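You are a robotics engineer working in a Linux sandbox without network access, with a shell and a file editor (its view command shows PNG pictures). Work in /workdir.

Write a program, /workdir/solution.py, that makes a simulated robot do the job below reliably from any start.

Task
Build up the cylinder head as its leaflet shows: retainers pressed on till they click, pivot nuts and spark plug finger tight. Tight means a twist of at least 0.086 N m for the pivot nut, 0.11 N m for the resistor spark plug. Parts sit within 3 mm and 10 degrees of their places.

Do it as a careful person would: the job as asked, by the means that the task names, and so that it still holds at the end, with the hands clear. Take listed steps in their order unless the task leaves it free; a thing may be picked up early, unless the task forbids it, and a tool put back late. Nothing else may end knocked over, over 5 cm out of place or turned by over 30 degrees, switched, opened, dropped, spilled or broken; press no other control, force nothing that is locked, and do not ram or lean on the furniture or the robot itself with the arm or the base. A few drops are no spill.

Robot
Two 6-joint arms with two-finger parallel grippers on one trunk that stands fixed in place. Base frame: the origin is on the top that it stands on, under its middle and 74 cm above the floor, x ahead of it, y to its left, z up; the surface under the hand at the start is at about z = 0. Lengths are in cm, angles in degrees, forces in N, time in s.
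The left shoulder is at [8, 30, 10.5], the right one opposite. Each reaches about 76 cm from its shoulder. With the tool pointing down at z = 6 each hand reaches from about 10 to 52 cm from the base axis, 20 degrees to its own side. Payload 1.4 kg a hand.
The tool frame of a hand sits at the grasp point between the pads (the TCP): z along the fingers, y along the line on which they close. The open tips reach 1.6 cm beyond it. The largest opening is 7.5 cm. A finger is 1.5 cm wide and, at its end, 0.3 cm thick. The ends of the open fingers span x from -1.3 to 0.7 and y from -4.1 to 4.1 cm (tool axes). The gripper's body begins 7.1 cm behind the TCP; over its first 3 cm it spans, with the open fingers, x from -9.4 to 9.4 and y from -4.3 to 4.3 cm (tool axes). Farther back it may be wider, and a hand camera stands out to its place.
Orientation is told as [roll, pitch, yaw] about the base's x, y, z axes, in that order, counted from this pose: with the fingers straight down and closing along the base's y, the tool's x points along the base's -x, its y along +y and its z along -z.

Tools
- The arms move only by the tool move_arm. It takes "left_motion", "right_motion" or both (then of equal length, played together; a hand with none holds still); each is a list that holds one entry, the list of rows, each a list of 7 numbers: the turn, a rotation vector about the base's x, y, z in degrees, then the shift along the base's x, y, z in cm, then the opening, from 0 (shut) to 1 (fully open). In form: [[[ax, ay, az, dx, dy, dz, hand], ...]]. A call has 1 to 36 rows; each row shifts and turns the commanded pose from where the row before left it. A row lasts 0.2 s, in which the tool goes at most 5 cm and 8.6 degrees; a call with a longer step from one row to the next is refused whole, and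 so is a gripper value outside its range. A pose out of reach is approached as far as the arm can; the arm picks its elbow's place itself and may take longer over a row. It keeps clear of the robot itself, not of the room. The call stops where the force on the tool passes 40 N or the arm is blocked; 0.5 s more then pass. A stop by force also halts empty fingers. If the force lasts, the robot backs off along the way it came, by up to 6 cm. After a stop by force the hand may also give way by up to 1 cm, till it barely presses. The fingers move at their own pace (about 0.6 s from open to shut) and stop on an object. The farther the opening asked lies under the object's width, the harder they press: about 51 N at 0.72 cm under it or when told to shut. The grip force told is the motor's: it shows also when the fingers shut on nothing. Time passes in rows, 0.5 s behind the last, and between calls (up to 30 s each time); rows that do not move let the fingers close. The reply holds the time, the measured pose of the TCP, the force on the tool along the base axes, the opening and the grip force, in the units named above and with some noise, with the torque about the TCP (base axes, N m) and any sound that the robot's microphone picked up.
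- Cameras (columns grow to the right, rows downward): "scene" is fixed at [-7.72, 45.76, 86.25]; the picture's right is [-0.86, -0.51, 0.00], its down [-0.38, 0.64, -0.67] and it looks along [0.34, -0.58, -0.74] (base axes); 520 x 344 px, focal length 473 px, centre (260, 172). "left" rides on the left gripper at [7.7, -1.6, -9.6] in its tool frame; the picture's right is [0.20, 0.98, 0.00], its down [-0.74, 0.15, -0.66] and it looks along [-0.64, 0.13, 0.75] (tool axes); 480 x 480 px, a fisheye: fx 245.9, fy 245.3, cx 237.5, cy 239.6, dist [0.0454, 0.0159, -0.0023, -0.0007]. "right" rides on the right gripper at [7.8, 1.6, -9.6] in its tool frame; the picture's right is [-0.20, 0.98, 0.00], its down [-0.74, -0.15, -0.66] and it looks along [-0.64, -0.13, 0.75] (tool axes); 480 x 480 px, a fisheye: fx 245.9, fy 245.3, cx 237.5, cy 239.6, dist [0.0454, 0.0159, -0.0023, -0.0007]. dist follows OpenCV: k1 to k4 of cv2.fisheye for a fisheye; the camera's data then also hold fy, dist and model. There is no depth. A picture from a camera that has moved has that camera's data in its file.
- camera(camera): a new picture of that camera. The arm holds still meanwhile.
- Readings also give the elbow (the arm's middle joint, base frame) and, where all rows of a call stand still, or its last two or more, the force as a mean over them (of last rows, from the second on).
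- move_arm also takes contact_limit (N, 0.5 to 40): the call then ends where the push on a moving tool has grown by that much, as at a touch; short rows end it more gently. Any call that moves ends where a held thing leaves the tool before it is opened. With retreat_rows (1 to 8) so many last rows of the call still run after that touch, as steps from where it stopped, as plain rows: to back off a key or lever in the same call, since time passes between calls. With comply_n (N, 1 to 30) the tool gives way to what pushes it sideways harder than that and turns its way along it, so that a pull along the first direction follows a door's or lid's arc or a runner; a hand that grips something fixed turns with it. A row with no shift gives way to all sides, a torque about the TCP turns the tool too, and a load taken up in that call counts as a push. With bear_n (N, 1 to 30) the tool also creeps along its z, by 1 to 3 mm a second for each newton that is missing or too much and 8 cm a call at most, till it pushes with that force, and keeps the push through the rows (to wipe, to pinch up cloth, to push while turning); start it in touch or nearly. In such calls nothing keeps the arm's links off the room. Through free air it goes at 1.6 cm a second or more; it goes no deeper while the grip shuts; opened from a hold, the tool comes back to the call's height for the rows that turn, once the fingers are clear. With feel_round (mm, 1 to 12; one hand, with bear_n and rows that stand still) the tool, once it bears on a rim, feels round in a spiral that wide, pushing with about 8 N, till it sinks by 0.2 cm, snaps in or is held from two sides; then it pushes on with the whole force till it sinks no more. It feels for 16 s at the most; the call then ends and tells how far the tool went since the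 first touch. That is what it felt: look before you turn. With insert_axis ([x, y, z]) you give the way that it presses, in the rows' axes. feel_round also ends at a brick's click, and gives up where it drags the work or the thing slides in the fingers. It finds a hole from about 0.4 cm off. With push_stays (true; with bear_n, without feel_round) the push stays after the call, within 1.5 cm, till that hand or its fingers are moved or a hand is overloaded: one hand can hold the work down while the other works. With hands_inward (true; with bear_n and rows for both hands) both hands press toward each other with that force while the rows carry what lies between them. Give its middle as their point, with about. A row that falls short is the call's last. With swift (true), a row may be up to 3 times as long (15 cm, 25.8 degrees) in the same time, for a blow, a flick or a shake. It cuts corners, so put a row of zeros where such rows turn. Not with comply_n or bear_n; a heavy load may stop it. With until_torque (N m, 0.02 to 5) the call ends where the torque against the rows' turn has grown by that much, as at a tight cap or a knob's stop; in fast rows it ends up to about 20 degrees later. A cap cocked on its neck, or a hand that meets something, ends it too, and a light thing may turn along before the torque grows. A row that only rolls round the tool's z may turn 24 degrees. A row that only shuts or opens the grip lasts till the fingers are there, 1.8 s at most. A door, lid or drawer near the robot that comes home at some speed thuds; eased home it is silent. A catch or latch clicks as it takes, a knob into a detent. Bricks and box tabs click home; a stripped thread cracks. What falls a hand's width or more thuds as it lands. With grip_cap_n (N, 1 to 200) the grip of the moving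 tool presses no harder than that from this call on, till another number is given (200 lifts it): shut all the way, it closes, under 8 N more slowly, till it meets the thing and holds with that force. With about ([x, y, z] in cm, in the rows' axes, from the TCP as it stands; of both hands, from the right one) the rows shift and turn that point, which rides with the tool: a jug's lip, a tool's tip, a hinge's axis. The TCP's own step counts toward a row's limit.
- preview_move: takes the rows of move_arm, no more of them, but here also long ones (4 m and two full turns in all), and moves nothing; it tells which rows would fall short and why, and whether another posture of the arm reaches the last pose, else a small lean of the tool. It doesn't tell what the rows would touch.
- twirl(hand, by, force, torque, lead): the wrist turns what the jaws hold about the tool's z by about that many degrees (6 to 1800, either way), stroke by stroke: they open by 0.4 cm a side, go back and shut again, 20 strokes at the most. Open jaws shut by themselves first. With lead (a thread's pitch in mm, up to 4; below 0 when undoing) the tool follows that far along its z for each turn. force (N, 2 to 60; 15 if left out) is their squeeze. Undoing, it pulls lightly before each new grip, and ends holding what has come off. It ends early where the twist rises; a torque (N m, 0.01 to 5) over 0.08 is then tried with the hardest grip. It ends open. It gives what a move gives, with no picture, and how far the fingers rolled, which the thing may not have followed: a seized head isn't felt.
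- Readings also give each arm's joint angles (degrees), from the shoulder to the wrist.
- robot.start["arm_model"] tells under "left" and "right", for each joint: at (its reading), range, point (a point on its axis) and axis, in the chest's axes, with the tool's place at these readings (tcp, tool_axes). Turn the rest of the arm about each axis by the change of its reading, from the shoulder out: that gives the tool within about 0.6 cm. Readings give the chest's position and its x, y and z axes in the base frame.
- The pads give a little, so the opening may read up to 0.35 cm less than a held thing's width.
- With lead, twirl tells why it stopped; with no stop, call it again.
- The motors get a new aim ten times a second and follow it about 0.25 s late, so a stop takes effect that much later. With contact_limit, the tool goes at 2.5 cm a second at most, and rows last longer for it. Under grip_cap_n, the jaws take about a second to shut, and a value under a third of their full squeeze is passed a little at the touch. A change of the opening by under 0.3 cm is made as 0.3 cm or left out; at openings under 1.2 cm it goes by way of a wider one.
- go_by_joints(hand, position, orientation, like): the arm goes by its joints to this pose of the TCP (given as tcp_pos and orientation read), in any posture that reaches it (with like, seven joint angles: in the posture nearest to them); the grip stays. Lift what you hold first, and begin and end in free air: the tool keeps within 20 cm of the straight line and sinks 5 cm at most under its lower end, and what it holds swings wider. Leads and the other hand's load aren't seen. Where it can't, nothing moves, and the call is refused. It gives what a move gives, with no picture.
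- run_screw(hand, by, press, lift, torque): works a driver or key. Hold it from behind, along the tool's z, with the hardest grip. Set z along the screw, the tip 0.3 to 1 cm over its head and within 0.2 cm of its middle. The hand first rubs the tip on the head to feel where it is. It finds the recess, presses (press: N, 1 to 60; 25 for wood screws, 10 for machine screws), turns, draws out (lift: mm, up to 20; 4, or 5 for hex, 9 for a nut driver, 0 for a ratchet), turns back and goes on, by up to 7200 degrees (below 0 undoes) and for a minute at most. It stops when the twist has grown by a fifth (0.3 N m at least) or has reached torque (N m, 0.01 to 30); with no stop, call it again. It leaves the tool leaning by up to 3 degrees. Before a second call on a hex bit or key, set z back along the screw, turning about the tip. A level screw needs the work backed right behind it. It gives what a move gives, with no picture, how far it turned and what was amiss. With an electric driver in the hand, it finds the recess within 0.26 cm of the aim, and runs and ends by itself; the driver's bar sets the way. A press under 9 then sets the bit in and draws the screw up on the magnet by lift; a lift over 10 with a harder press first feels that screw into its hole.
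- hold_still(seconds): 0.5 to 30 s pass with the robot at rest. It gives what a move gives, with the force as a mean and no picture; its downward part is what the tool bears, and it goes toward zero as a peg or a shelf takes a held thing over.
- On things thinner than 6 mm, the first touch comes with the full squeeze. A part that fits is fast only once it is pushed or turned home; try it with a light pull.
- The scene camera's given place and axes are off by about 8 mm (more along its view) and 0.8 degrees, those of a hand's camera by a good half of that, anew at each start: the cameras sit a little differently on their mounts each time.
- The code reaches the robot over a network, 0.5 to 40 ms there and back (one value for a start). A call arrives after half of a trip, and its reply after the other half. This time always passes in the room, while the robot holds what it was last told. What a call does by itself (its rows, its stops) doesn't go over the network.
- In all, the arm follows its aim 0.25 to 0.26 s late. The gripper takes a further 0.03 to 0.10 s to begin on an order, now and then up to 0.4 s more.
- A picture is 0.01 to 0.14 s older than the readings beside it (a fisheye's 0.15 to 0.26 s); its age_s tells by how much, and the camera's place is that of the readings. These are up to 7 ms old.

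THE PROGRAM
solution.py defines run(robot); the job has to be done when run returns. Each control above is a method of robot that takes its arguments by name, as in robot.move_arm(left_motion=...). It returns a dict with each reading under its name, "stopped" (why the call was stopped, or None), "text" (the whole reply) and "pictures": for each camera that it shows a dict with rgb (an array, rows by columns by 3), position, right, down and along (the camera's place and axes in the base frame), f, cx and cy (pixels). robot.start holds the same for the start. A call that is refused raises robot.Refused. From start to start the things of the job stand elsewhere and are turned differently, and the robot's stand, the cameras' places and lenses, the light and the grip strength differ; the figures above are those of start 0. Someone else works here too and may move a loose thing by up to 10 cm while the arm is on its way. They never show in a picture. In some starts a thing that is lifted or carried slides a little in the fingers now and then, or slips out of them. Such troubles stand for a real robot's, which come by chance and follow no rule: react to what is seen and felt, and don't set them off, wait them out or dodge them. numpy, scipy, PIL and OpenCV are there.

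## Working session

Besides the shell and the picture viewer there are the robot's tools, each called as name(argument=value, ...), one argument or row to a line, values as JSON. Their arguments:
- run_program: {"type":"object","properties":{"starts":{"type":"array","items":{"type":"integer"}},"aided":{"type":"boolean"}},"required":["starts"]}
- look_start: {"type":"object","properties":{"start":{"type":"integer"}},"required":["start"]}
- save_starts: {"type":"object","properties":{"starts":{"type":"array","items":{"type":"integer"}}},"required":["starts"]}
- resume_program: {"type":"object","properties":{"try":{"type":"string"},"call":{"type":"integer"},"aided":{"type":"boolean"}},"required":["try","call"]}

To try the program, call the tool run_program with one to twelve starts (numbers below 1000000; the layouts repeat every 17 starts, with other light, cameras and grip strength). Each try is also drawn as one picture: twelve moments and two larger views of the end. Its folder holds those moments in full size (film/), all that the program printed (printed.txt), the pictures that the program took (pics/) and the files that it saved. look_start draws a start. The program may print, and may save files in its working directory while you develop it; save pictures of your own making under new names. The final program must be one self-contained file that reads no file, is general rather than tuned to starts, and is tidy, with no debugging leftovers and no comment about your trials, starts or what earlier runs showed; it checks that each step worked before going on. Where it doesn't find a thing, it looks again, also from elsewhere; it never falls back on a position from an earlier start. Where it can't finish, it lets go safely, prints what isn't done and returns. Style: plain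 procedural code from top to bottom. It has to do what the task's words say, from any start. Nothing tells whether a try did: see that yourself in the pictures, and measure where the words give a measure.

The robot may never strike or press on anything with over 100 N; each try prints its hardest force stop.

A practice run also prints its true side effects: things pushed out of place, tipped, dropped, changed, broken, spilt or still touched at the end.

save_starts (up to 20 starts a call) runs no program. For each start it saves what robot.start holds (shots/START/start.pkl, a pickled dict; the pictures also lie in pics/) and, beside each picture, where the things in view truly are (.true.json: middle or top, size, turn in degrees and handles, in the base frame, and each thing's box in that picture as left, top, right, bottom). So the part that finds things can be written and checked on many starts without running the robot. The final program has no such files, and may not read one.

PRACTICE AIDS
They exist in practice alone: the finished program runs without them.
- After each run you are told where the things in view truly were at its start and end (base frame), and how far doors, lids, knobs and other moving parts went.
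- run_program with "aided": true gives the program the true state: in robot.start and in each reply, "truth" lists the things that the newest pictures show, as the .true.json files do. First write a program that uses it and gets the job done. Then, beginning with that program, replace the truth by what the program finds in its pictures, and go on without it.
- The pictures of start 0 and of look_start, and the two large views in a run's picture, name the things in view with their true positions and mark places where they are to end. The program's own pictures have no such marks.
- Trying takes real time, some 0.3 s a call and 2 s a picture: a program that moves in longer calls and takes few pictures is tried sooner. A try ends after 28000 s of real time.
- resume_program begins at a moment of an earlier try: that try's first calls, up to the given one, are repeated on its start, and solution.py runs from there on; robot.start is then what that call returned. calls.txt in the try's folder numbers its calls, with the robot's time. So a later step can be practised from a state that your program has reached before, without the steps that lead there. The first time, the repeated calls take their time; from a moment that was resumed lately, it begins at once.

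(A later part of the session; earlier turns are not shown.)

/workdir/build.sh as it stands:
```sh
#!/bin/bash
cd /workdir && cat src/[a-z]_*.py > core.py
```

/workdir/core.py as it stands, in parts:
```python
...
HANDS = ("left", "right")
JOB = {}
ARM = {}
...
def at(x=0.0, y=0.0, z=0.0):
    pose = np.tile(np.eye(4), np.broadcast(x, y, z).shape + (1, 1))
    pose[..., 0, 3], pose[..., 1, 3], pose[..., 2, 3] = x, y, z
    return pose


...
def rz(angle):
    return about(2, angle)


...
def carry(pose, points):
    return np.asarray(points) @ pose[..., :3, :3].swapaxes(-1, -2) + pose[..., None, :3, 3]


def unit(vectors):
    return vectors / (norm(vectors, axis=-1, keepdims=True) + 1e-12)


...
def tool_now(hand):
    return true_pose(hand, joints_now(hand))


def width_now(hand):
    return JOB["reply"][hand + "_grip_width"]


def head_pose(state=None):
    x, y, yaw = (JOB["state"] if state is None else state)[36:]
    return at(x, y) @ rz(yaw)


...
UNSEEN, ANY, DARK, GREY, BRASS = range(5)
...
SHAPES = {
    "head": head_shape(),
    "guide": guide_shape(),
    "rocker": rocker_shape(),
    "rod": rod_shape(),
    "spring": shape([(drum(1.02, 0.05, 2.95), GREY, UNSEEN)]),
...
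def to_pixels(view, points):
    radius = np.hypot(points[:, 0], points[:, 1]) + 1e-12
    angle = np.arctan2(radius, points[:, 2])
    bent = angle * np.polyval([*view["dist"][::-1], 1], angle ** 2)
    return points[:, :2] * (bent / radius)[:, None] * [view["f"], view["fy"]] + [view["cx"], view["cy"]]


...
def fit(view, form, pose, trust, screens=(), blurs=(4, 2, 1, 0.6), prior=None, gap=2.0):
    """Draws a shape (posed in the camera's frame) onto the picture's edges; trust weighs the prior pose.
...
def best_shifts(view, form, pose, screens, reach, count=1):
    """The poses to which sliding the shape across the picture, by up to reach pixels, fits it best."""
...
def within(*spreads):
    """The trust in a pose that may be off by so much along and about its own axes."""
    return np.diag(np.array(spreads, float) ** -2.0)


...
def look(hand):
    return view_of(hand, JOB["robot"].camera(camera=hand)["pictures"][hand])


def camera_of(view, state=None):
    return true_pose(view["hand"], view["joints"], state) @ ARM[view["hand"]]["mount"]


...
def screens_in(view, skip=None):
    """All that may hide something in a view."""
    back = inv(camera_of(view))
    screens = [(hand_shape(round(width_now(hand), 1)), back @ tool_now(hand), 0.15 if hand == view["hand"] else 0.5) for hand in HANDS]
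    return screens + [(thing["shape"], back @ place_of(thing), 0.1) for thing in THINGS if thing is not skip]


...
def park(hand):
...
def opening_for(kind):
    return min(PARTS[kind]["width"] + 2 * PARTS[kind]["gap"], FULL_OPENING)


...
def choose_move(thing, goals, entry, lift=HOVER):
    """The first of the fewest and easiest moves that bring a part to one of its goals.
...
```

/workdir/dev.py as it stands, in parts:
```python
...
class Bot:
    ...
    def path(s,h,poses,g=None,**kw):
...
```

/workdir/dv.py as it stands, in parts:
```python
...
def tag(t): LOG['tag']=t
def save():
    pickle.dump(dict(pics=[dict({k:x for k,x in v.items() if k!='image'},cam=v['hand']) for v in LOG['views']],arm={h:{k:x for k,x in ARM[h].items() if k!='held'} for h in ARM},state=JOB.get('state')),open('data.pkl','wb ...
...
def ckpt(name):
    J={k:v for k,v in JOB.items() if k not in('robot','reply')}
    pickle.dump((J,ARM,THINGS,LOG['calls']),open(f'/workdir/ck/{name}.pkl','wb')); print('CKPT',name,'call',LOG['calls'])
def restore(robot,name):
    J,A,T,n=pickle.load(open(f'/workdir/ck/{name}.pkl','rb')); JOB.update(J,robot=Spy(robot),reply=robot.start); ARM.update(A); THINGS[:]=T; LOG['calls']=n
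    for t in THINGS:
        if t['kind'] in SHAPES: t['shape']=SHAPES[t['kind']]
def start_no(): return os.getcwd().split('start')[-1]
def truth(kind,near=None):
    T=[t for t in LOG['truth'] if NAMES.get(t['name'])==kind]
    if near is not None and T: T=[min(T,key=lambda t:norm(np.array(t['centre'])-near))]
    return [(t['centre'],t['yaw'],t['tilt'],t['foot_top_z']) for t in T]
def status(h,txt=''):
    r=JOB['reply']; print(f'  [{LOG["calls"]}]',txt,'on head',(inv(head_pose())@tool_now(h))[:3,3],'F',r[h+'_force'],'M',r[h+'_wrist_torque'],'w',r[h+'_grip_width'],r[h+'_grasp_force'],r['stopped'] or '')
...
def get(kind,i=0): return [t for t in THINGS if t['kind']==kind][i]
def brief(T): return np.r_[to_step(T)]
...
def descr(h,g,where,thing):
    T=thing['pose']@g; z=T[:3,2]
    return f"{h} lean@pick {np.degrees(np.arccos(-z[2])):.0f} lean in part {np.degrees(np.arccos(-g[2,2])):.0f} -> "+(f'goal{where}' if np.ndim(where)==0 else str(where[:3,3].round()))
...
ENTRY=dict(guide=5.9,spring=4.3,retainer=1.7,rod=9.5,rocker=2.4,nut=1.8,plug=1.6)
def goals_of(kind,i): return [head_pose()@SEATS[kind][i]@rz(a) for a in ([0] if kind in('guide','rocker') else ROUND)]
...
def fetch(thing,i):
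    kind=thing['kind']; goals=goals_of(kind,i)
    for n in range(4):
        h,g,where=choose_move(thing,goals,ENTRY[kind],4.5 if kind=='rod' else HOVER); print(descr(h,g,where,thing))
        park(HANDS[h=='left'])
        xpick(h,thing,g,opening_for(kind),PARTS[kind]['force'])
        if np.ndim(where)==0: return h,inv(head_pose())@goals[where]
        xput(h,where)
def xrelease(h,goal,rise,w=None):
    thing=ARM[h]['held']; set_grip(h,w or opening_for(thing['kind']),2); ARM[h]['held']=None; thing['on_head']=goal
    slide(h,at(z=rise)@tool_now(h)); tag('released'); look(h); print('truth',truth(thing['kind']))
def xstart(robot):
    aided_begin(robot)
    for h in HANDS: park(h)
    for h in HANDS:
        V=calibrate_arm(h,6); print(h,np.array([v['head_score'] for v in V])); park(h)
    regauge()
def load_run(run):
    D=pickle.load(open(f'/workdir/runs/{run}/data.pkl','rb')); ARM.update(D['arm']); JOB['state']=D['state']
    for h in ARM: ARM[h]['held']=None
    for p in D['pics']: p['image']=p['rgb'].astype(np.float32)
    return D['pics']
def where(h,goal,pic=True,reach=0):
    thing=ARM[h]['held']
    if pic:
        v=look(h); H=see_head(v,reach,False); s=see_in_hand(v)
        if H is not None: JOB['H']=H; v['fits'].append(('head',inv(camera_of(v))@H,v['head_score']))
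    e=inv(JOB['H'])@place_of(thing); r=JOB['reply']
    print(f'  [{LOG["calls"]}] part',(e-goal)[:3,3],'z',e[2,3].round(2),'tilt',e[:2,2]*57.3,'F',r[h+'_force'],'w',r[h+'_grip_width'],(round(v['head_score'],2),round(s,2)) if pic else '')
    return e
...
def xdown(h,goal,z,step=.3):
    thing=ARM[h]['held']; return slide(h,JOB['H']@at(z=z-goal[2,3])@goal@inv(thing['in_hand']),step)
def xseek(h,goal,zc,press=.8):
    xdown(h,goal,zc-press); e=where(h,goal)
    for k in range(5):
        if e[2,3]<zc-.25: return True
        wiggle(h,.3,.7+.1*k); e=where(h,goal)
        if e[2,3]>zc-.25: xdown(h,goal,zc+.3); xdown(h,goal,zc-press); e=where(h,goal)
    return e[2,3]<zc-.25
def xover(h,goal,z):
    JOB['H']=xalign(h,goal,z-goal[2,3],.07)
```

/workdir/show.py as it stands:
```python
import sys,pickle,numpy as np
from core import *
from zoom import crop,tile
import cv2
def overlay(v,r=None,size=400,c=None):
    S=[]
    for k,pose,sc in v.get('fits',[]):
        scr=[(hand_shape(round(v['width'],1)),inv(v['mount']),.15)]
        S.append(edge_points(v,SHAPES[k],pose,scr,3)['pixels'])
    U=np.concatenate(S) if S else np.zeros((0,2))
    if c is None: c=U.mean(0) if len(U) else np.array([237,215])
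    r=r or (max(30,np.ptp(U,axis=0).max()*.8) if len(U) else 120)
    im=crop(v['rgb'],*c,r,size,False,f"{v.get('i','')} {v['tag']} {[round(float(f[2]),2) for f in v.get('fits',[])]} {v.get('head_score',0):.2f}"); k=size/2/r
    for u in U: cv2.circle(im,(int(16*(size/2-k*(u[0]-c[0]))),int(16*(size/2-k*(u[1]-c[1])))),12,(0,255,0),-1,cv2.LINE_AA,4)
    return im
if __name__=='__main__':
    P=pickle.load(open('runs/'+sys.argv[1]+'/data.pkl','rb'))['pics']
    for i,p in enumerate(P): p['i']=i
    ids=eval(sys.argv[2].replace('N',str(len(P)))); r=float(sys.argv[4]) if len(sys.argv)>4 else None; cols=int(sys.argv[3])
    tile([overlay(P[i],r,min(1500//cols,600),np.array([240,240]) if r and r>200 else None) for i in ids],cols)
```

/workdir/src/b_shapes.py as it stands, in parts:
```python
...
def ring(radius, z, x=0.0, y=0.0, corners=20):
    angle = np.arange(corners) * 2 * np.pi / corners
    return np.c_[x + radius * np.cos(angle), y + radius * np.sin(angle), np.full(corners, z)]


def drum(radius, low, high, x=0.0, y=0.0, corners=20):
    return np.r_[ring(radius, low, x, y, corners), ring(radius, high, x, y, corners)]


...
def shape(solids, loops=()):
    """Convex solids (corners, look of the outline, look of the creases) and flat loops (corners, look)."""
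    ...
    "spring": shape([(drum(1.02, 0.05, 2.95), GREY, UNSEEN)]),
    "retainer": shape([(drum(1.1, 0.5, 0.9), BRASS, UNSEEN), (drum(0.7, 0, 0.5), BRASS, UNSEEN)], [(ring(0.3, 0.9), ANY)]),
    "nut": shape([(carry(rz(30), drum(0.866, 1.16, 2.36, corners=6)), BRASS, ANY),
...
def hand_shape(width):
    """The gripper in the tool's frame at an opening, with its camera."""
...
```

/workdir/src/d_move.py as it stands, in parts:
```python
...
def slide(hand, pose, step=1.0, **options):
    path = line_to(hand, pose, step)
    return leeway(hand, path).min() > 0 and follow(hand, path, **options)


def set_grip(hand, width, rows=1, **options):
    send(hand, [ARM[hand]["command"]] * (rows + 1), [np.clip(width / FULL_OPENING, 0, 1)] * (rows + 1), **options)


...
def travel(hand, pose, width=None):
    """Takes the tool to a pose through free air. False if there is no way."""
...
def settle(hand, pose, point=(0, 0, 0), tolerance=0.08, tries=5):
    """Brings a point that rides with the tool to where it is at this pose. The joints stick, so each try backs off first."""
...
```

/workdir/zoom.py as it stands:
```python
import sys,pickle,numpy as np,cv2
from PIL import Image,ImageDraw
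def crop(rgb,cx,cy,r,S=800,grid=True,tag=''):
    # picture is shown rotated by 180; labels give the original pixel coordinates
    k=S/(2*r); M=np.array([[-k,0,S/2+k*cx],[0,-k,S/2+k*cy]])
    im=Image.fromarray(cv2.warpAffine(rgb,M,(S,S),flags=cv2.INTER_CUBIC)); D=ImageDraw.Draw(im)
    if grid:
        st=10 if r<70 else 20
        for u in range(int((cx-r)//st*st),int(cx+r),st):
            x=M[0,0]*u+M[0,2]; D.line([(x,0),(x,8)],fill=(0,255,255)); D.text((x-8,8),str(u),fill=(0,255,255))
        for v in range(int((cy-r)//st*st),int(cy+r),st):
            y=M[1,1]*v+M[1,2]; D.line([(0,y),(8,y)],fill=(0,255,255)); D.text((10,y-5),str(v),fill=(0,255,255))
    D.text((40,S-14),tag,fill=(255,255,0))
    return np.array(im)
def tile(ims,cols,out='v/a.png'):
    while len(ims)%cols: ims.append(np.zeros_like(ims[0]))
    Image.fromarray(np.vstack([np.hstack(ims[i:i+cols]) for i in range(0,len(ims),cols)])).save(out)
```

View /workdir/start0/pics/000_scene.png

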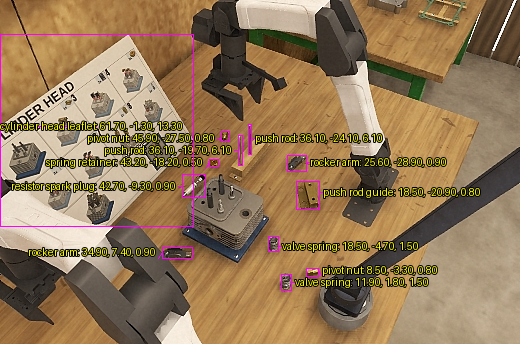

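```bash
cd /workdir && python3 -c "
import json
T=json.load(open('shots/2/pics/000_scene.true.json'))
for t in T['things']: print(t)
print({k:v for k,v in T.items() if k!='things'})
"; cat ba_parts.py | head -80; cat ba.py
```

```text
{'name': 'push rod guide', 'centre': [19.4, 1.0, 0.8], 'size': [6.6, 4.0, 1.6], 'yaw': -97.0, 'tilt': 0, 'foot_top_z': [0.0, 1.7], 'box': [238, 207, 268, 235]}
{'name': 'valve spring', 'centre': [41.3, 31.9, 1.5], 'size': [2.1, 2.1, 3.0], 'yaw': -130.0, 'tilt': 0, 'foot_top_z': [0.0, 3.0], 'box': [190, 101, 198, 112]}
{'name': 'push rod', 'centre': [41.1, -9.7, 6.1], 'size': [0.6, 0.6, 11.5], 'yaw': -90.0, 'tilt': 2, 'foot_top_z': [0.4, 11.9], 'box': [325, 151, 334, 168]}
{'name': 'rocker arm', 'centre': [54.4, -15.9, 0.9], 'size': [1.9, 6.2, 1.7], 'yaw': -11.0, 'tilt': 0, 'foot_top_z': [0.0, 1.7], 'box': [355, 132, 376, 148]}
{'name': 'valve spring', 'centre': [47.4, 3.1, 1.5], 'size': [2.1, 2.1, 3.0], 'yaw': -11.0, 'tilt': 0, 'foot_top_z': [0.0, 3.0], 'box': [289, 125, 297, 136]}
{'name': 'push rod', 'centre': [41.1, -14.1, 6.1], 'size': [0.6, 0.6, 11.5], 'yaw': -90.0, 'tilt': 2, 'foot_top_z': [0.4, 11.9], 'box': [341, 158, 350, 175]}
{'name': 'rocker arm', 'centre': [22.3, 16.6, 0.9], 'size': [1.9, 6.2, 1.7], 'yaw': -42.0, 'tilt': 0, 'foot_top_z': [0.0, 1.7], 'box': [201, 175, 213, 197]}
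{'name': 'spring retainer', 'centre': [34.7, 20.8, 0.5], 'size': [2.2, 2.2, 0.9], 'yaw': -170.0, 'tilt': 0, 'foot_top_z': [0.0, 0.9], 'box': [212, 138, 220, 146]}
{'name': 'pivot nut', 'centre': [36.6, -4.4, 0.8], 'size': [1.7, 1.5, 2.3], 'yaw': 9.0, 'tilt': 90, 'foot_top_z': [0.0, 1.5], 'box': [296, 171, 306, 179]}
{'name': 'spring retainer', 'centre': [41.1, 18.3, 0.5], 'size': [2.2, 2.2, 0.9], 'yaw': 123.0, 'tilt': 0, 'foot_top_z': [0.0, 0.9], 'box': [231, 124, 239, 131]}
{'name': 'pivot nut', 'centre': [49.6, -4.2, 0.8], 'size': [1.7, 1.5, 2.3], 'yaw': 124.0, 'tilt': 90, 'foot_top_z': [0.0, 1.5], 'box': [317, 131, 323, 141]}
{'name': 'resistor spark plug', 'centre': [24.2, -3.5, 0.9], 'size': [2.2, 2.0, 7.3], 'yaw': 33.0, 'tilt': 92, 'foot_top_z': [-0.1, 2.0], 'box': [263, 209, 291, 217]}
{'name': 'cylinder head leaflet', 'centre': [65.4, 13.9, 13.3], 'size': [42.0, 19.3, 26.5], 'yaw': -82.0, 'tilt': 0, 'foot_top_z': [0.0, 26.5], 'box': [211, 0, 383, 117]}
{'time_s': 0.0}
from ba import *
from models import *
import sys
def Q(q): return type('G',(),q)
def nut(q):
    g=Q(q); return model([(cyl(g.R,g.h1,g.h2,n=6),BRASS,ANY),(np.r_[cyl(g.r,g.h0,g.h1),ring(g.r0,0),ring(g.r1,g.h0*.4)],BRASS,NONE)],[(ring(g.rh,0)[::-1],DARK),(ring(g.rh,g.h2),DARK)])
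def plug(q):
    g=Q(q); return model([(cyl(g.rt,0,g.h0),DARK,NONE),(cyl(g.rc,g.h0,g.h1),ANY,NONE),(cyl(g.R,g.h1,g.h2,n=6),ANY,ANY),(cyl(g.ri,g.h2,g.h3,r1=g.rj),GREY,NONE),(cyl(g.rk,g.h3,g.h4),ANY,NONE)])
def rocker(q):
    g=Q(q); a=np.linspace(-np.pi/2,np.pi/2,9)
    P=np.r_[np.c_[g.xd+g.rd*np.cos(a),g.rd*np.sin(a),0*a],[[0,g.w,0],[g.xk,g.w,0],[g.x0,g.w0,0],[g.x0,-g.w0,0],[g.xk,-g.w,0],[0,-g.w,0]]]+[0,0,g.z0]
    S=[(prism(P,g.z1),GREY,NONE),(np.r_[ring(g.rb,g.z1,g.xd),ring(g.rb*.75,g.z1+g.hb*.65,g.xd),ring(g.rb*.3,g.z1+g.hb,g.xd)],GREY,NONE),(box(g.x0+.1,g.x0+1.2,-g.wf,g.wf,g.zf,g.z0),GREY,NONE)]
    for s in (1,-1):
        W=np.array([[g.a0,g.z1],[g.a0,g.za],[g.a1,g.zt],[g.a2,g.zt],[g.a3,g.zb],[g.a3,g.z1]]); S.append((np.array([[x,s*y,z] for x,z in W for y in (g.w-.17,g.w)]),GREY,NONE))
    return model(S,[(ring(g.rh,g.z1),ANY)])
def guide(q):
    g=Q(q); S=[(box(g.x0,g.x1,-g.w0,g.w0,0,g.t),BRASS,NONE),(box(g.x1,g.x2,-g.w1,g.w1,g.h-.25,g.h),BRASS,ANY),(box(g.x1,g.x1+.2,-g.w0,g.w0,0,g.h-.25),BRASS,NONE),(box(g.x2-.2,g.x2,-g.w2,g.w2,0,g.h-.25),BRASS,NONE)]
    return model(S,[(ring(g.R,g.t,0,y),ANY) for y in (-2.1,2.1)]+[(ring(g.r,g.h,g.xr,y),DARK) for y in (-2.1,2.1)])
def retainer(q):
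    g=Q(q); return model([(cyl(g.R,g.z0,g.z1),BRASS,NONE),(cyl(g.r,0,g.z0),BRASS,NONE)],[(ring(g.rh,g.z1),ANY)])
def lying(t,zc,c): return frame([*t['centre'][:2],zc],rz(t['yaw']-90)@ry(90)@rz(0)@rz(90))@frame([0,0,-c])
CFG=dict(nut=(nut,dict(R=.866,h1=1.15,h2=2.3,r=.72,h0=.5,r0=.56,r1=.66,rh=.42),dict(R=.005),lambda t:lying(t,.75,1.15),'005_start6',range(4),'pivot nut'),
plug=(plug,dict(rt=.66,h0=1.2,rc=1.,h1=1.95,R=1.1,h2=3.1,ri=.66,rj=.6,h3=6.6,rk=.25,h4=7.3),dict(h4=.01),lambda t:lying(t,.97,3.65),'005_start6',[9,10,11,12,4,7],'resistor spark plug'),
rocker=(rocker,dict(xd=2,rd=.85,w=.95,xk=-1.1,x0=-3.3,w0=.7,z0=.5,z1=.8,rb=.6,hb=.5,wf=.55,zf=.1,a0=-1.1,za=1.3,a1=-.4,zt=1.7,a2=.7,a3=1.8,zb=1.2,rh=.48),dict(xd=.01,zt=.01),lambda t:frame([*t['centre'][:2],0],rz(t['yaw']+90))@frame([.2,0,0]),'005_start6',[4,5,6,7,8],'rocker arm'),
guide=(guide,dict(x0=-1,x1=1,x2=3,w0=3.1,w1=3.3,w2=3.3,t=.2,h=1.62,R=.66,r=.39,xr=2),{},lambda t:frame([*t['centre'][:2],0],rz(t['yaw']+90))@frame([-1,0,0]),'005_start0',range(5),'push rod guide'),
retainer=(retainer,dict(R=1.1,z0=.4,z1=.9,r=.7,rh=.33),dict(R=.005,z1=.005),lambda t:frame([*t['centre'][:2],0]),'005_start6',[19,20],'spring retainer'))
if __name__=='__main__':
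  ims=[]
  for name in sys.argv[1:]:
    f,par,sd,pose,run,ids,nm=CFG[name]; P=pickle.load(open(f'runs/{run}/data.pkl','rb'))['pics']; views=[]; m=f(par)
    for i in ids:
        p=P[i]; h=p['cam']; M=mount(p,h)[0]; t=min((t for t in P[ids[0]]['truth'] if t['name']==nm),key=lambda t:np.linalg.norm(np.array(t['centre'])-P[ids[0]]['position']))
        o=[(hand_model(7.5),inv(M),.15)]; T=inv(tcpT(p)@M)@pose(t); T=shift_search(p,m,T,o,50 if name=='retainer' else 36)
        T,sc,_=fit(p,m,T,np.diag([2,2,2,.2,.2,.2]),o,sig=(6,4,3,2),gap=1.5); views.append([p,T,o])
    print(name); par,S=ba(f,par,sd,views,sigs=(3,3,2,2,1.2,.8,.6),psd=(.5,.5,.5,2,2,2))
    for (p,T,o),s in zip(views,S): ims.append(draw(p,[s],*s['u'].mean(0),np.ptp(s['u'],axis=0).max()*.7,370))
  tile(ims,5)
from vis import *
from zoom import tile
from scipy.optimize import least_squares
np.set_printoptions(precision=2,suppress=True,linewidth=150)
def ba(build,par,sd,views,sigs=(3,2,1.2,.8,.6,.6),psd=(1,1,1,4,4,4),extra=None):
    """views: list of [pic, T(model in cam), others]; build(par)->model with fixed vertex order"""
    keys=[k for k in par if sd.get(k,.3)>0]; p0=dict(par); T0=[v[1].copy() for v in views]
    for sg in sigs:
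        m=build(par); dV=[]
        for k in keys: dV.append((build(dict(par,**{k:par[k]+1e-3}))['V']-m['V'])*1e3)
        dV=np.array(dV); n=len(keys); data=[]
        for p,T,o in views:
            s=samples(m,T,p,o,1.5); off,w=peaks(*profiles(p,s,np.ceil(3*sg+1))); J=jac(p,T,s); E=m['E'][s['e']]
            dX=dV[:,E[:,0]]*(1-s['t'])[None,:,None]+dV[:,E[:,1]]*s['t'][None,:,None]
            data.append((s,off,w,np.c_[np.einsum('kij,ij->ik',dX,J[:,:3]),J]))
        x=np.zeros(n+6*len(views)); W=np.r_[[1/sd.get(k,.3)**2 for k in keys],np.tile(1/np.array(psd)**2,len(views))]
        x0=np.r_[[p0[k]-par[k] for k in keys],np.concatenate([np.r_[(inv(v[1])@t)[:3,3],rv((inv(v[1])@t)[:3,:3])] for v,t in zip(views,T0)])]
        for it in range(15):
            H=np.diag(W); g=W*x0
            for i,(s,off,w,J) in enumerate(data):
                ix=np.r_[:n,n+6*i:n+6*i+6]; y,k=soft(off,w,J@x[ix],sg); s['k']=k; s['res']=y-J@x[ix]; k=k/(4*sg*sg)
                H[np.ix_(ix,ix)]+=J.T@(J*k[:,None]); g[ix]+=J.T@(k*y)
            x=np.linalg.solve(H,g)
        par=dict(par,**{k:par[k]+x[i] for i,k in enumerate(keys)})
        for i,v in enumerate(views): v[1]=nudge(v[1],x[n+6*i:n+6*i+6])
    C=np.sqrt(np.diag(np.linalg.inv(H)))
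    print(' '.join(f'{k}={par[k]:.3f}({C[i]:.3f})' for i,k in enumerate(keys)))
    print('inl',np.array([d[0]['k'].mean() for d in data]))
    return par,[d[0] for d in data]
```

```bash
cd /workdir && cat > t2.py <<'E'
from dv import *
from zoom import crop,tile
P=load_run('015_start2')
ims=[]
for i,p in enumerate(P):
    f=[x for x in p.get('fits',[]) if x[0]=='retainer']
    if f:
        print(i,p['tag'],p['call'],f[0][1][:3,3],norm(f[0][1][:3,3]).round(2))
        c=to_pixels(p,carry(f[0][1],[[0,0,.6]]))[0]
        ims.append(crop(p['rgb'],*c,32,480,False,str(i)))
tile(ims[:9],3)
E
python3 t2.py
```

```text
49 pick retainer 121 [ 0.36 -4.39 15.37] 15.99
50 pick retainer 123 [-0.22 -3.01 14.74] 15.05
51 pick retainer 126 [-0.28 -1.36 13.74] 13.81
52 pick retainer 129 [-0.06 -1.25 13.8 ] 13.86
53 align 131 [-0.09 -1.25 13.83] 13.89
54 align 136 [-0.11 -1.25 13.89] 13.95
55 align 140 [-0.12 -1.25 13.96] 14.01
56 align 142 [-0.09 -1.25 13.95] 14.01
57 align 144 [-0.07 -1.25 13.96] 14.02
58 align 146 [-0.06 -1.25 13.94] 14.0
59 align 148 [-0.07 -1.19 13.95] 14.01
60 align 150 [-0.05 -1.16 13.97] 14.02
61 align 152 [-0.01 -1.24 13.95] 14.0
```

View /workdir/v/a.png

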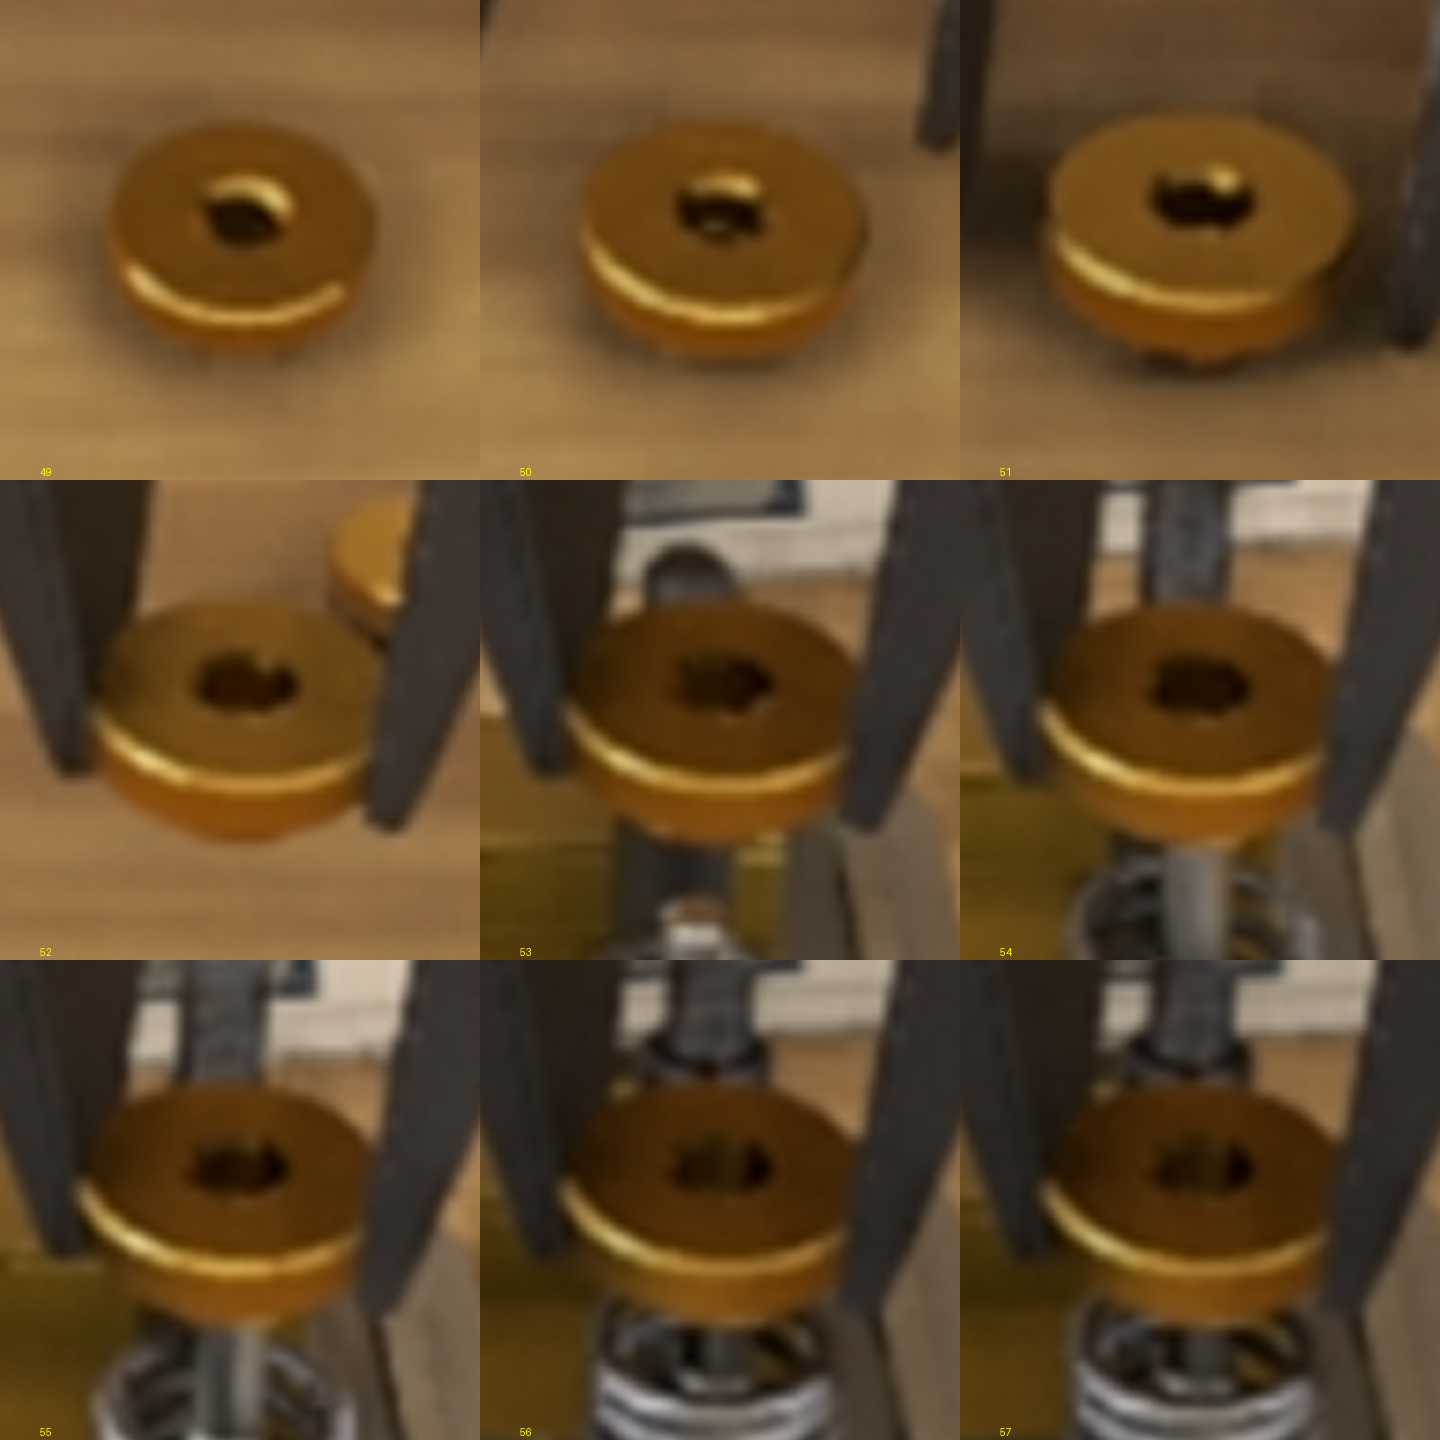

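```bash
cd /workdir && cat > t2.py <<'E'
from dv import *
from zoom import crop,tile
from show import overlay
P=load_run('015_start2')
ims=[]
def ret(c=.1,z0=.5,r=.6):
    return shape([(np.r_[drum(1.1,z0+c,.9-c),drum(1.1-c,z0,.9)],BRASS,UNSEEN),(drum(r,0,z0),BRASS,UNSEEN)],[(ring(.36,.9),ANY)])
SHAPES['r2']=ret()
for i in (56,57,58):
    p=P[i]; H=[x for x in p['fits'] if x[0]=='head'][0][1]; R=[x for x in p['fits'] if x[0]=='retainer'][0][1]
    e=inv(H)@R; eye=inv(H)[:3,3]; ray=unit(e[:3,3]-eye); print(e[:3,3],eye,ray, e[:3,3]+ray*(12.35-e[2,3])/ray[2])
    T=H@at(*(e[:3,3]+ray*(12.35-e[2,3])/ray[2]))
    p['fits']=[('r2',T,0)]; ims.append(overlay(p,32,480))
for i in (49,50,51):
    p=P[i]; R=p['fits'][0][1]
    T,s,_=fit(p,SHAPES['r2'],R,within(2,2,2,.5,.5,.1),[(hand_shape(round(p['width'],1)),inv(p['mount']),.15)],(2,1,.6),gap=1)
    JOB['state']=p['state']
    print((camera_of(p)@R)[:3,3],(camera_of(p)@T)[:3,3],s)
    p['fits']=[('r2',T,0)]; ims.append(overlay(p,32,480))
tile(ims[:9],3)
E
python3 t2.py
```

```text
[-2.55 -2.02 12.01] [-13.49  -0.61  20.65] [ 0.78 -0.1  -0.62] [-2.99 -1.96 12.35]
[-2.54 -2.01 12.01] [-13.51  -0.6   20.63] [ 0.78 -0.1  -0.61] [-2.97 -1.95 12.35]
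[-2.55 -1.99 12.01] [-13.64  -0.43  20.4 ] [ 0.79 -0.11 -0.6 ] [-2.99 -1.93 12.35]
[34.12 21.19 -0.23] [34.53 21.15 -0.55] 0.8093058261042263
[34.21 21.05 -0.3 ] [33.7  21.12  0.21] 0.8083565768046178
[34.24 20.89 -0.38] [33.27 21.04  0.48] 0.7323033325199679
```

View /workdir/v/a.png

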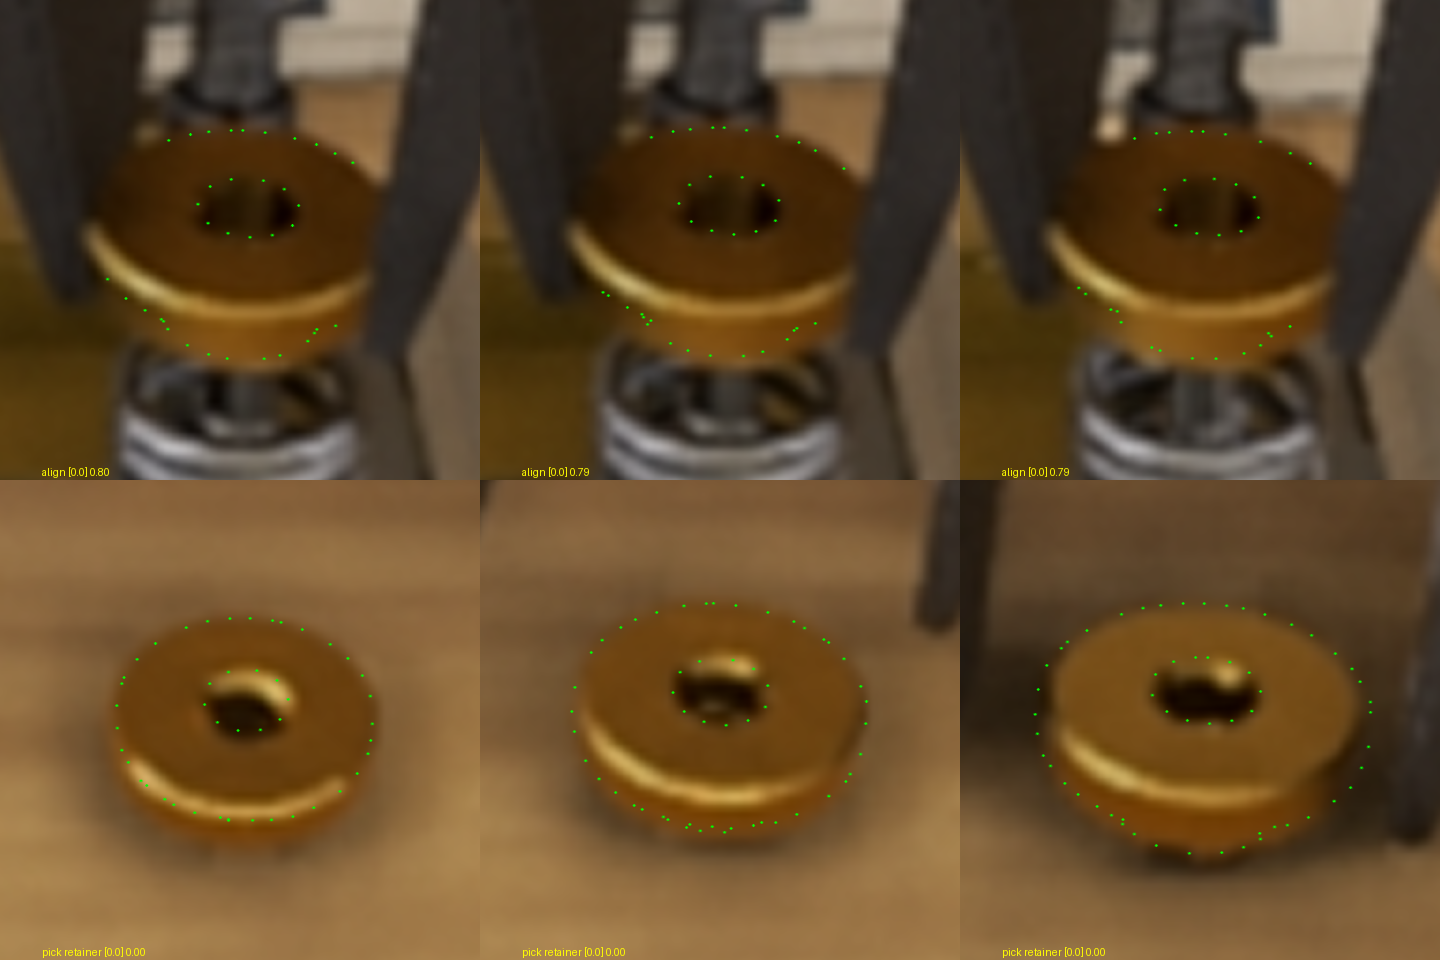

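```bash
cd /workdir && python3 - <<'E'
import re
s=open('src/b_shapes.py').read()
s=s.replace('''"retainer": shape([(drum(1.1, 0.5, 0.9), BRASS, UNSEEN), (drum(0.7, 0, 0.5), BRASS, UNSEEN)], [(ring(0.3, 0.9), ANY)]),''',
'''"retainer": shape([(np.r_[drum(1.09, 0.54, 0.84), drum(1.03, 0.48, 0.9)], BRASS, UNSEEN), (drum(0.68, 0, 0.5), BRASS, UNSEEN)],
                      [(ring(0.35, 0.9), ANY)]),''')
open('src/b_shapes.py','w').write(s)
E
cat > src/f_handle.py <<'E'


# ---------------------------------------------------------------- handling

def trust_in(axes, *spreads):
    """The trust in a pose whose spreads are told along other axes; axes is the pose seen from those."""
    turn = np.kron(np.eye(2), axes[:3, :3])
    return turn.T @ within(*spreads) @ turn


def see_on_table(view, thing, reach=0):
    """Corrects the pose of a thing that rests on the table. Gives the share of its edges that were found."""
    camera, form, screens = camera_of(view), thing["shape"], screens_in(view, thing)
    guess = inv(camera) @ thing["pose"]
    trust = trust_in(thing["pose"], 2, 2, 0.005, 0.1, 0.1, 15 if thing["kind"] in ("guide", "rocker", "nut", "plug") else 0.1)
    fits = [fit(view, form, start, trust, screens, (3, 2, 1, 0.6), guess, 1.5)
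            for start in (best_shifts(view, form, guess, screens, reach, 2) if reach else [guess])]
    pose, score, _ = max(fits, key=lambda result: result[1])
    thing["pose"] = camera @ pose
    view.setdefault("fits", []).append((thing["kind"], pose, score))
    return score


def see_in_hand(view, blurs=(3, 2, 1, 0.6)):
    """Corrects the held thing's pose in the hand. Gives the share of its edges that were found."""
    arm = ARM[view["hand"]]
    thing = arm["held"]
    upright = arm["level"] @ thing["in_hand"]
    tilt = 3 if thing["kind"] in ("guide", "rocker", "rod", "plug") else 0.3
    pose, score, _ = fit(view, thing["shape"], inv(arm["mount"]) @ thing["in_hand"], trust_in(upright, 0.3, 0.05, 0.005, 0.5, tilt, 0.5),
                         screens_in(view, thing), blurs, gap=1.5)
    thing["in_hand"] = arm["mount"] @ pose
    view.setdefault("fits", []).append((thing["kind"], pose, score))
    return score


def tip_height(hand):
    return carry(tool_now(hand), hand_shape(round(width_now(hand), 1))["corners"])[:, 2].min()


def along_sight(hand, pose, height, point=(0, 0, 0)):
    """A pose shifted along the camera's line of sight till a point of it is at a height."""
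    place = carry(pose, [point])[0]
    sight = place - (tool_now(hand) @ ARM[hand]["mount"])[:3, 3]
    return at(*sight * (height - place[2]) / sight[2]) @ pose


E
./build.sh
cat >> dv.py <<'E'
def xpick(h,thing,g,opening,force=30,hover=3.5):
    tag('pick '+thing['kind'])
    assert travel(h,at(z=hover)@thing['pose']@g,opening),'no way'
    s=see_on_table(look(h),thing,25); print('  seen',s)
    slide(h,at(z=2)@thing['pose']@g); s=see_on_table(look(h),thing,6); print('  seen',s,'settle',settle(h,at(z=2)@thing['pose']@g,tolerance=.12))
    if thing['kind']!='rod':
        low=carry(thing['pose']@g,hand_shape(round(opening,1))['corners'])[:,2].min()
        slide(h,at(z=-low-.7)@thing['pose']@g,.5); f=tip_height(h); status(h,f'touch {f:.2f} low {low:.2f}')
        thing['pose']=along_sight(h,thing['pose'],thing['pose'][2,3]+f); see_on_table(look(h),thing,4)
    slide(h,thing['pose']@g,.5); s=see_on_table(look(h),thing,4); print('  seen',s,'off',brief(inv(thing['pose']@g)@tool_now(h)))
    set_grip(h,0,4,grip_cap_n=force); status(h,'closed')
    I=inv(tool_now(h))@thing['pose']; e=inv(g)
    thing['in_hand']=at(*((I-e)[:3,3]*[1,0,1]))@e; ARM[h]['held']=thing
    T=tool_now(h); ARM[h]['level']=rz(90-np.degrees(np.arctan2(T[1,1],T[0,1])))@T
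    slide(h,at(z=3)@tool_now(h)); I=thing['in_hand']; s=see_in_hand(look(h)); print('  in hand',s,brief(thing['in_hand']@inv(I))[3:],(thing['in_hand']-I)[:3,3])
E
cat > solution.py <<'E'
import sys; sys.path.insert(0,'/workdir')
from dv import *
def run(robot):
    restore(robot,'2_spring1'); n='2'
    try:
        h,goal=fetch(get('retainer',0),0); xover(h,goal,12.7); print(truth('retainer'))
        for z in (11.6,11,10.5,10,9,8,7): xdown(h,goal,z,.4); where(h,goal); print(truth('retainer'),truth('spring'))
    finally: save()
E
```

```text
(no output)
```

resume_program(
  try="015_start2",
  call=119,
  aided=true,
)

```text
start 2: the program ran to its end; ended at 217 s after 31 calls; force stops 0; side effects: ch spring0 is still touched; ch retainer0 is still touched; picture: runs/016_start2/film.png
truly, at the start (base frame, cm): push rod guide middle [19.4, 1.0, 0.8], turned -97.0 degrees; valve spring middle [41.3, 31.9, 1.5], turned -130.0 degrees; push rod middle [41.1, -9.7, 6.1], turned -90.0 degrees; rocker arm middle [54.4, -15.9, 0.9], turned -11.0 degrees; valve spring middle [47.4, 3.1, 1.5], turned -11.0 degrees; push rod middle [41.1, -14.1, 6.1], turned -90.0 degrees; rocker arm middle [22.3, 16.6, 0.9], turned -42.0 degrees; spring retainer middle [34.7, 20.8, 0.5], turned -170.0 degrees; pivot nut middle [36.6, -4.4, 0.8], turned 9.0 degrees; spring retainer middle [41.1, 18.3, 0.5], turned 123.0 degrees; pivot nut middle [49.6, -4.2, 0.8], turned 124.0 degrees; resistor spark plug middle [24.2, -3.5, 0.9], turned 33.0 degrees; cylinder head leaflet middle [65.4, 13.9, 13.3], turned -82.0 degrees
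truly, at the end (base frame, cm): push rod guide middle [38.1, 6.0, 9.3], turned -90.0 degrees; valve spring middle [34.5, 3.9, 10.0], turned -131.0 degrees; push rod middle [41.1, -9.7, 6.1], turned -90.0 degrees; rocker arm middle [54.4, -15.9, 0.9], turned -11.0 degrees; valve spring middle [34.5, 8.1, 10.0], turned 66.0 degrees; push rod middle [41.1, -14.1, 6.1], turned -90.0 degrees; rocker arm middle [22.3, 16.6, 0.9], turned -42.0 degrees; spring retainer middle [34.5, 3.9, 11.6], turned -172.0 degrees; pivot nut middle [36.6, -4.4, 0.8], turned 9.0 degrees; spring retainer middle [41.1, 18.3, 0.5], turned 123.0 degrees; pivot nut middle [49.6, -4.2, 0.8], turned 124.0 degrees; resistor spark plug middle [24.2, -3.5, 0.9], turned 33.0 degrees; cylinder head leaflet middle [65.4, 13.9, 13.3], turned -82.0 degrees
7921738727959482 hand 0.7502749236716808 [-0.02 -0.04  0.01] part on head [ 0.03  0.02  1.68  0.7   0.55 -0.18]
  settle [-0.03 -0.02  0.02]
  head 0.7933036087584321 hand 0.7588042709143371 [-0.02 -0.02  0.01] part on head [ 0.05 -0.01  1.68  0.82  0.56 -0.18]
[([34.6, 4.0, 13.2], -171.0, 0, [12.7, 13.6]), ([41.1, 18.3, 0.5], 123.0, 0, [0.0, 0.9])]
  [138] part [-0.16 -0.07  0.67] z 11.67 tilt [ 0.3  -0.23] F [1.3, -1.9, 1.1] w 1.97 (np.float64(0.79), np.float64(0.78))
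[([34.5, 3.9, 12.2], -171.0, 0, [11.7, 12.6]), ([41.1, 18.3, 0.5], 123.0, 0, [0.0, 0.9])] [([34.4, 3.9, 10.0], -130.0, 0, [8.5, 11.5]), ([34.5, 8.1, 10.0], 66.0, 0, [8.5, 11.5])]
  [140] part [-0.08 -0.08  0.18] z 11.18 tilt [-0.09 -0.15] F [1.5, -1.9, 2.1] w 1.97 (np.float64(0.78), np.float64(0.75))
[([34.5, 3.9, 11.7], -171.0, 1, [11.2, 12.2]), ([41.1, 18.3, 0.5], 123.0, 0, [0.0, 0.9])] [([34.4, 3.9, 10.0], -130.0, 0, [8.5, 11.5]), ([34.5, 8.1, 10.0], 66.0, 0, [8.5, 11.5])]
  [142] part [-0.03 -0.04  0.19] z 11.19 tilt [0.13 0.65] F [0.5, -2.4, 4.7] w 1.94 (np.float64(0.79), np.float64(0.76))
[([34.5, 3.9, 11.7], -171.0, 1, [11.2, 12.2]), ([41.1, 18.3, 0.5], 123.0, 0, [0.0, 0.9])] [([34.5, 3.9, 10.0], -131.0, 0, [8.5, 11.5]), ([34.5, 8.1, 10.0], 66.0, 0, [8.5, 11.5])]
  [144] part [-0.04 -0.01  0.18] z 11.18 tilt [-0.15  1.08] F [0.7, -1.3, 8.3] w 1.94 (np.float64(0.78), np.float64(0.7))
[([34.5, 3.9, 11.7], -171.0, 2, [11.2, 12.2]), ([41.1, 18.3, 0.5], 123.0, 0, [0.0, 0.9])] [([34.5, 3.9, 10.0], -131.0, 0, [8.5, 11.5]), ([34.5, 8.1, 10.0], 66.0, 0, [8.5, 11.5])]
   ! 145 move_arm ['heard: snap']
  [146] part [-0.07  0.02  0.07] z 11.07 tilt [-0.94  1.27] F [0.0, -1.1, 12.7] w 1.94 (np.float64(0.78), np.float64(0.74))
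[([34.5, 3.9, 11.6], -171.0, 0, [11.1, 12.0]), ([41.1, 18.3, 0.5], 123.0, 0, [0.0, 0.9])] [([34.5, 3.9, 10.0], -131.0, 0, [8.5, 11.5]), ([34.5, 8.1, 10.0], 66.0, 0, [8.5, 11.5])]
  [148] part [-0.02  0.02  0.05] z 11.05 tilt [-2.17  1.84] F [-0.9, 1.2, 14.9] w 1.94 (np.float64(0.77), np.float64(0.66))
[([34.5, 3.9, 11.6], -172.0, 0, [11.1, 12.0]), ([41.1, 18.3, 0.5], 123.0, 0, [0.0, 0.9])] [([34.5, 3.9, 10.0], -131.0, 0, [8.5, 11.5]), ([34.5, 8.1, 10.0], 66.0, 0, [8.5, 11.5])]
  [150] part [-0.03  0.02  0.04] z 11.04 tilt [-2.89  2.49] F [-2.5, 3.1, 19.0] w 1.94 (np.float64(0.77), np.float64(0.74))
[([34.5, 3.9, 11.6], -172.0, 0, [11.1, 12.0]), ([41.1, 18.3, 0.5], 123.0, 0, [0.0, 0.9])] [([34.5, 3.9, 10.0], -131.0, 0, [8.5, 11.5]), ([34.5, 8.1, 10.0], 66.0, 0, [8.5, 11.5])]
```

```bash
cd /workdir && head -20 runs/016_start2/printed.txt | cut -c1-220; cat >> dv.py <<'E'
def heard(): return 'heard' in JOB['reply']['text']
def xclick(h,goal):
    for z in (10,9,8,7,6,5):
        xdown(h,goal,z,.4); k=heard(); where(h,goal,False)
        if k: break
    xdown(h,goal,10.9,.5)
def xfirst():
    h,goal=fetch(get('guide'),0); xover(h,goal,14.3); xdown(h,goal,12.9); where(h,goal)
    print(xseek(h,goal,12.35)); xdown(h,goal,8.0,.5); where(h,goal); xrelease(h,goal,7,7.4)
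    for i in (0,1):
        h,goal=fetch(get('spring',i),i); xover(h,goal,12.7); xdown(h,goal,9.6,.5); where(h,goal)
        print(xseek(h,goal,9.1)); xdown(h,goal,8.0,.5); where(h,goal); xrelease(h,goal,4)
    for i in (0,1):
        h,goal=fetch(get('retainer',i),i); xover(h,goal,12.7); print(xseek(h,goal,12.3)); xclick(h,goal); xrelease(h,goal,4)
E
cat > solution.py <<'E'
import sys; sys.path.insert(0,'/workdir')
from dv import *
def run(robot):
    xstart(robot); n=start_no()
    try:
        xfirst(); ckpt(n+'_ret')
        thing=get('rod',0); goals=goals_of('rod',0)
        h,g,w=choose_move(thing,goals,ENTRY['rod'],4.5); print(descr(h,g,w,thing)); park(HANDS[h=='left'])
        xpick(h,thing,g,opening_for('rod'),35); goal=inv(head_pose())@goals[w]
        slide(h,at(z=1.5)@tool_now(h)); print(see_in_hand(look(h)),truth('rod'))
        xover(h,goal,10.6); print(truth('rod')); ckpt(n+'_rod_over')
        print(xseek(h,goal,10.0)); print(truth('rod'))
        for z in (8,7,5,3,2,1,0): xdown(h,goal,z,.4); where(h,goal); print(truth('rod'))
    finally: save()
E
```

```text
left lean@pick 15 lean in part 15 -> goal0
  seen 0.8086826735636065
  seen 0.8157486869187242 settle [ 0.   -0.01 -0.04]
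  [125] touch 0.05 low 0.25 on head [-2.44 15.12  1.61] F [0.4, 0.1, 8.3] M [0.2, 0.06, -0.01] w 3.22 0.6 
  seen 0.7714519884959181 off [ 0.17  0.01 -0.15  0.19  0.06  0.02]
  [129] closed on head [-2.67 14.99  1.96] F [0.7, -0.4, -0.8] M [0.09, -0.01, -0.02] w 1.97 30.9 
  in hand 0.7797715523801032 [-0.02 -0.08  0.01] [ 0.03  0.   -0.01]
  head 0.8097525949002454 hand 0.798065764174017 [ 0.02 -0.04 -0.01] part on head [ 0.17 -0.04  2.92 -0.04 -0.13 -0.07]
  settle [ 0.02  0.03 -0.02]
  head 0.7921738727959482 hand 0.7502749236716808 [-0.02 -0.04  0.01] part on head [ 0.03  0.02  1.68  0.7   0.55 -0.18]
  settle [-0.03 -0.02  0.02]
  head 0.7933036087584321 hand 0.7588042709143371 [-0.02 -0.02  0.01] part on head [ 0.05 -0.01  1.68  0.82  0.56 -0.18]
[([34.6, 4.0, 13.2], -171.0, 0, [12.7, 13.6]), ([41.1, 18.3, 0.5], 123.0, 0, [0.0, 0.9])]
  [138] part [-0.16 -0.07  0.67] z 11.67 tilt [ 0.3  -0.23] F [1.3, -1.9, 1.1] w 1.97 (np.float64(0.79), np.float64(0.78))
[([34.5, 3.9, 12.2], -171.0, 0, [11.7, 12.6]), ([41.1, 18.3, 0.5], 123.0, 0, [0.0, 0.9])] [([34.4, 3.9, 10.0], -130.0, 0, [8.5, 11.5]), ([34.5, 8.1, 10.0], 66.0, 0, [8.5, 11.5])]
  [140] part [-0.08 -0.08  0.18] z 11.18 tilt [-0.09 -0.15] F [1.5, -1.9, 2.1] w 1.97 (np.float64(0.78), np.float64(0.75))
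[([34.5, 3.9, 11.7], -171.0, 1, [11.2, 12.2]), ([41.1, 18.3, 0.5], 123.0, 0, [0.0, 0.9])] [([34.4, 3.9, 10.0], -130.0, 0, [8.5, 11.5]), ([34.5, 8.1, 10.0], 66.0, 0, [8.5, 11.5])]
  [142] part [-0.03 -0.04  0.19] z 11.19 tilt [0.13 0.65] F [0.5, -2.4, 4.7] w 1.94 (np.float64(0.79), np.float64(0.76))
[([34.5, 3.9, 11.7], -171.0, 1, [11.2, 12.2]), ([41.1, 18.3, 0.5], 123.0, 0, [0.0, 0.9])] [([34.5, 3.9, 10.0], -131.0, 0, [8.5, 11.5]), ([34.5, 8.1, 10.0], 66.0, 0, [8.5, 11.5])]
  [144] part [-0.04 -0.01  0.18] z 11.18 tilt [-0.15  1.08] F [0.7, -1.3, 8.3] w 1.94 (np.float64(0.78), np.float64(0.7))
```

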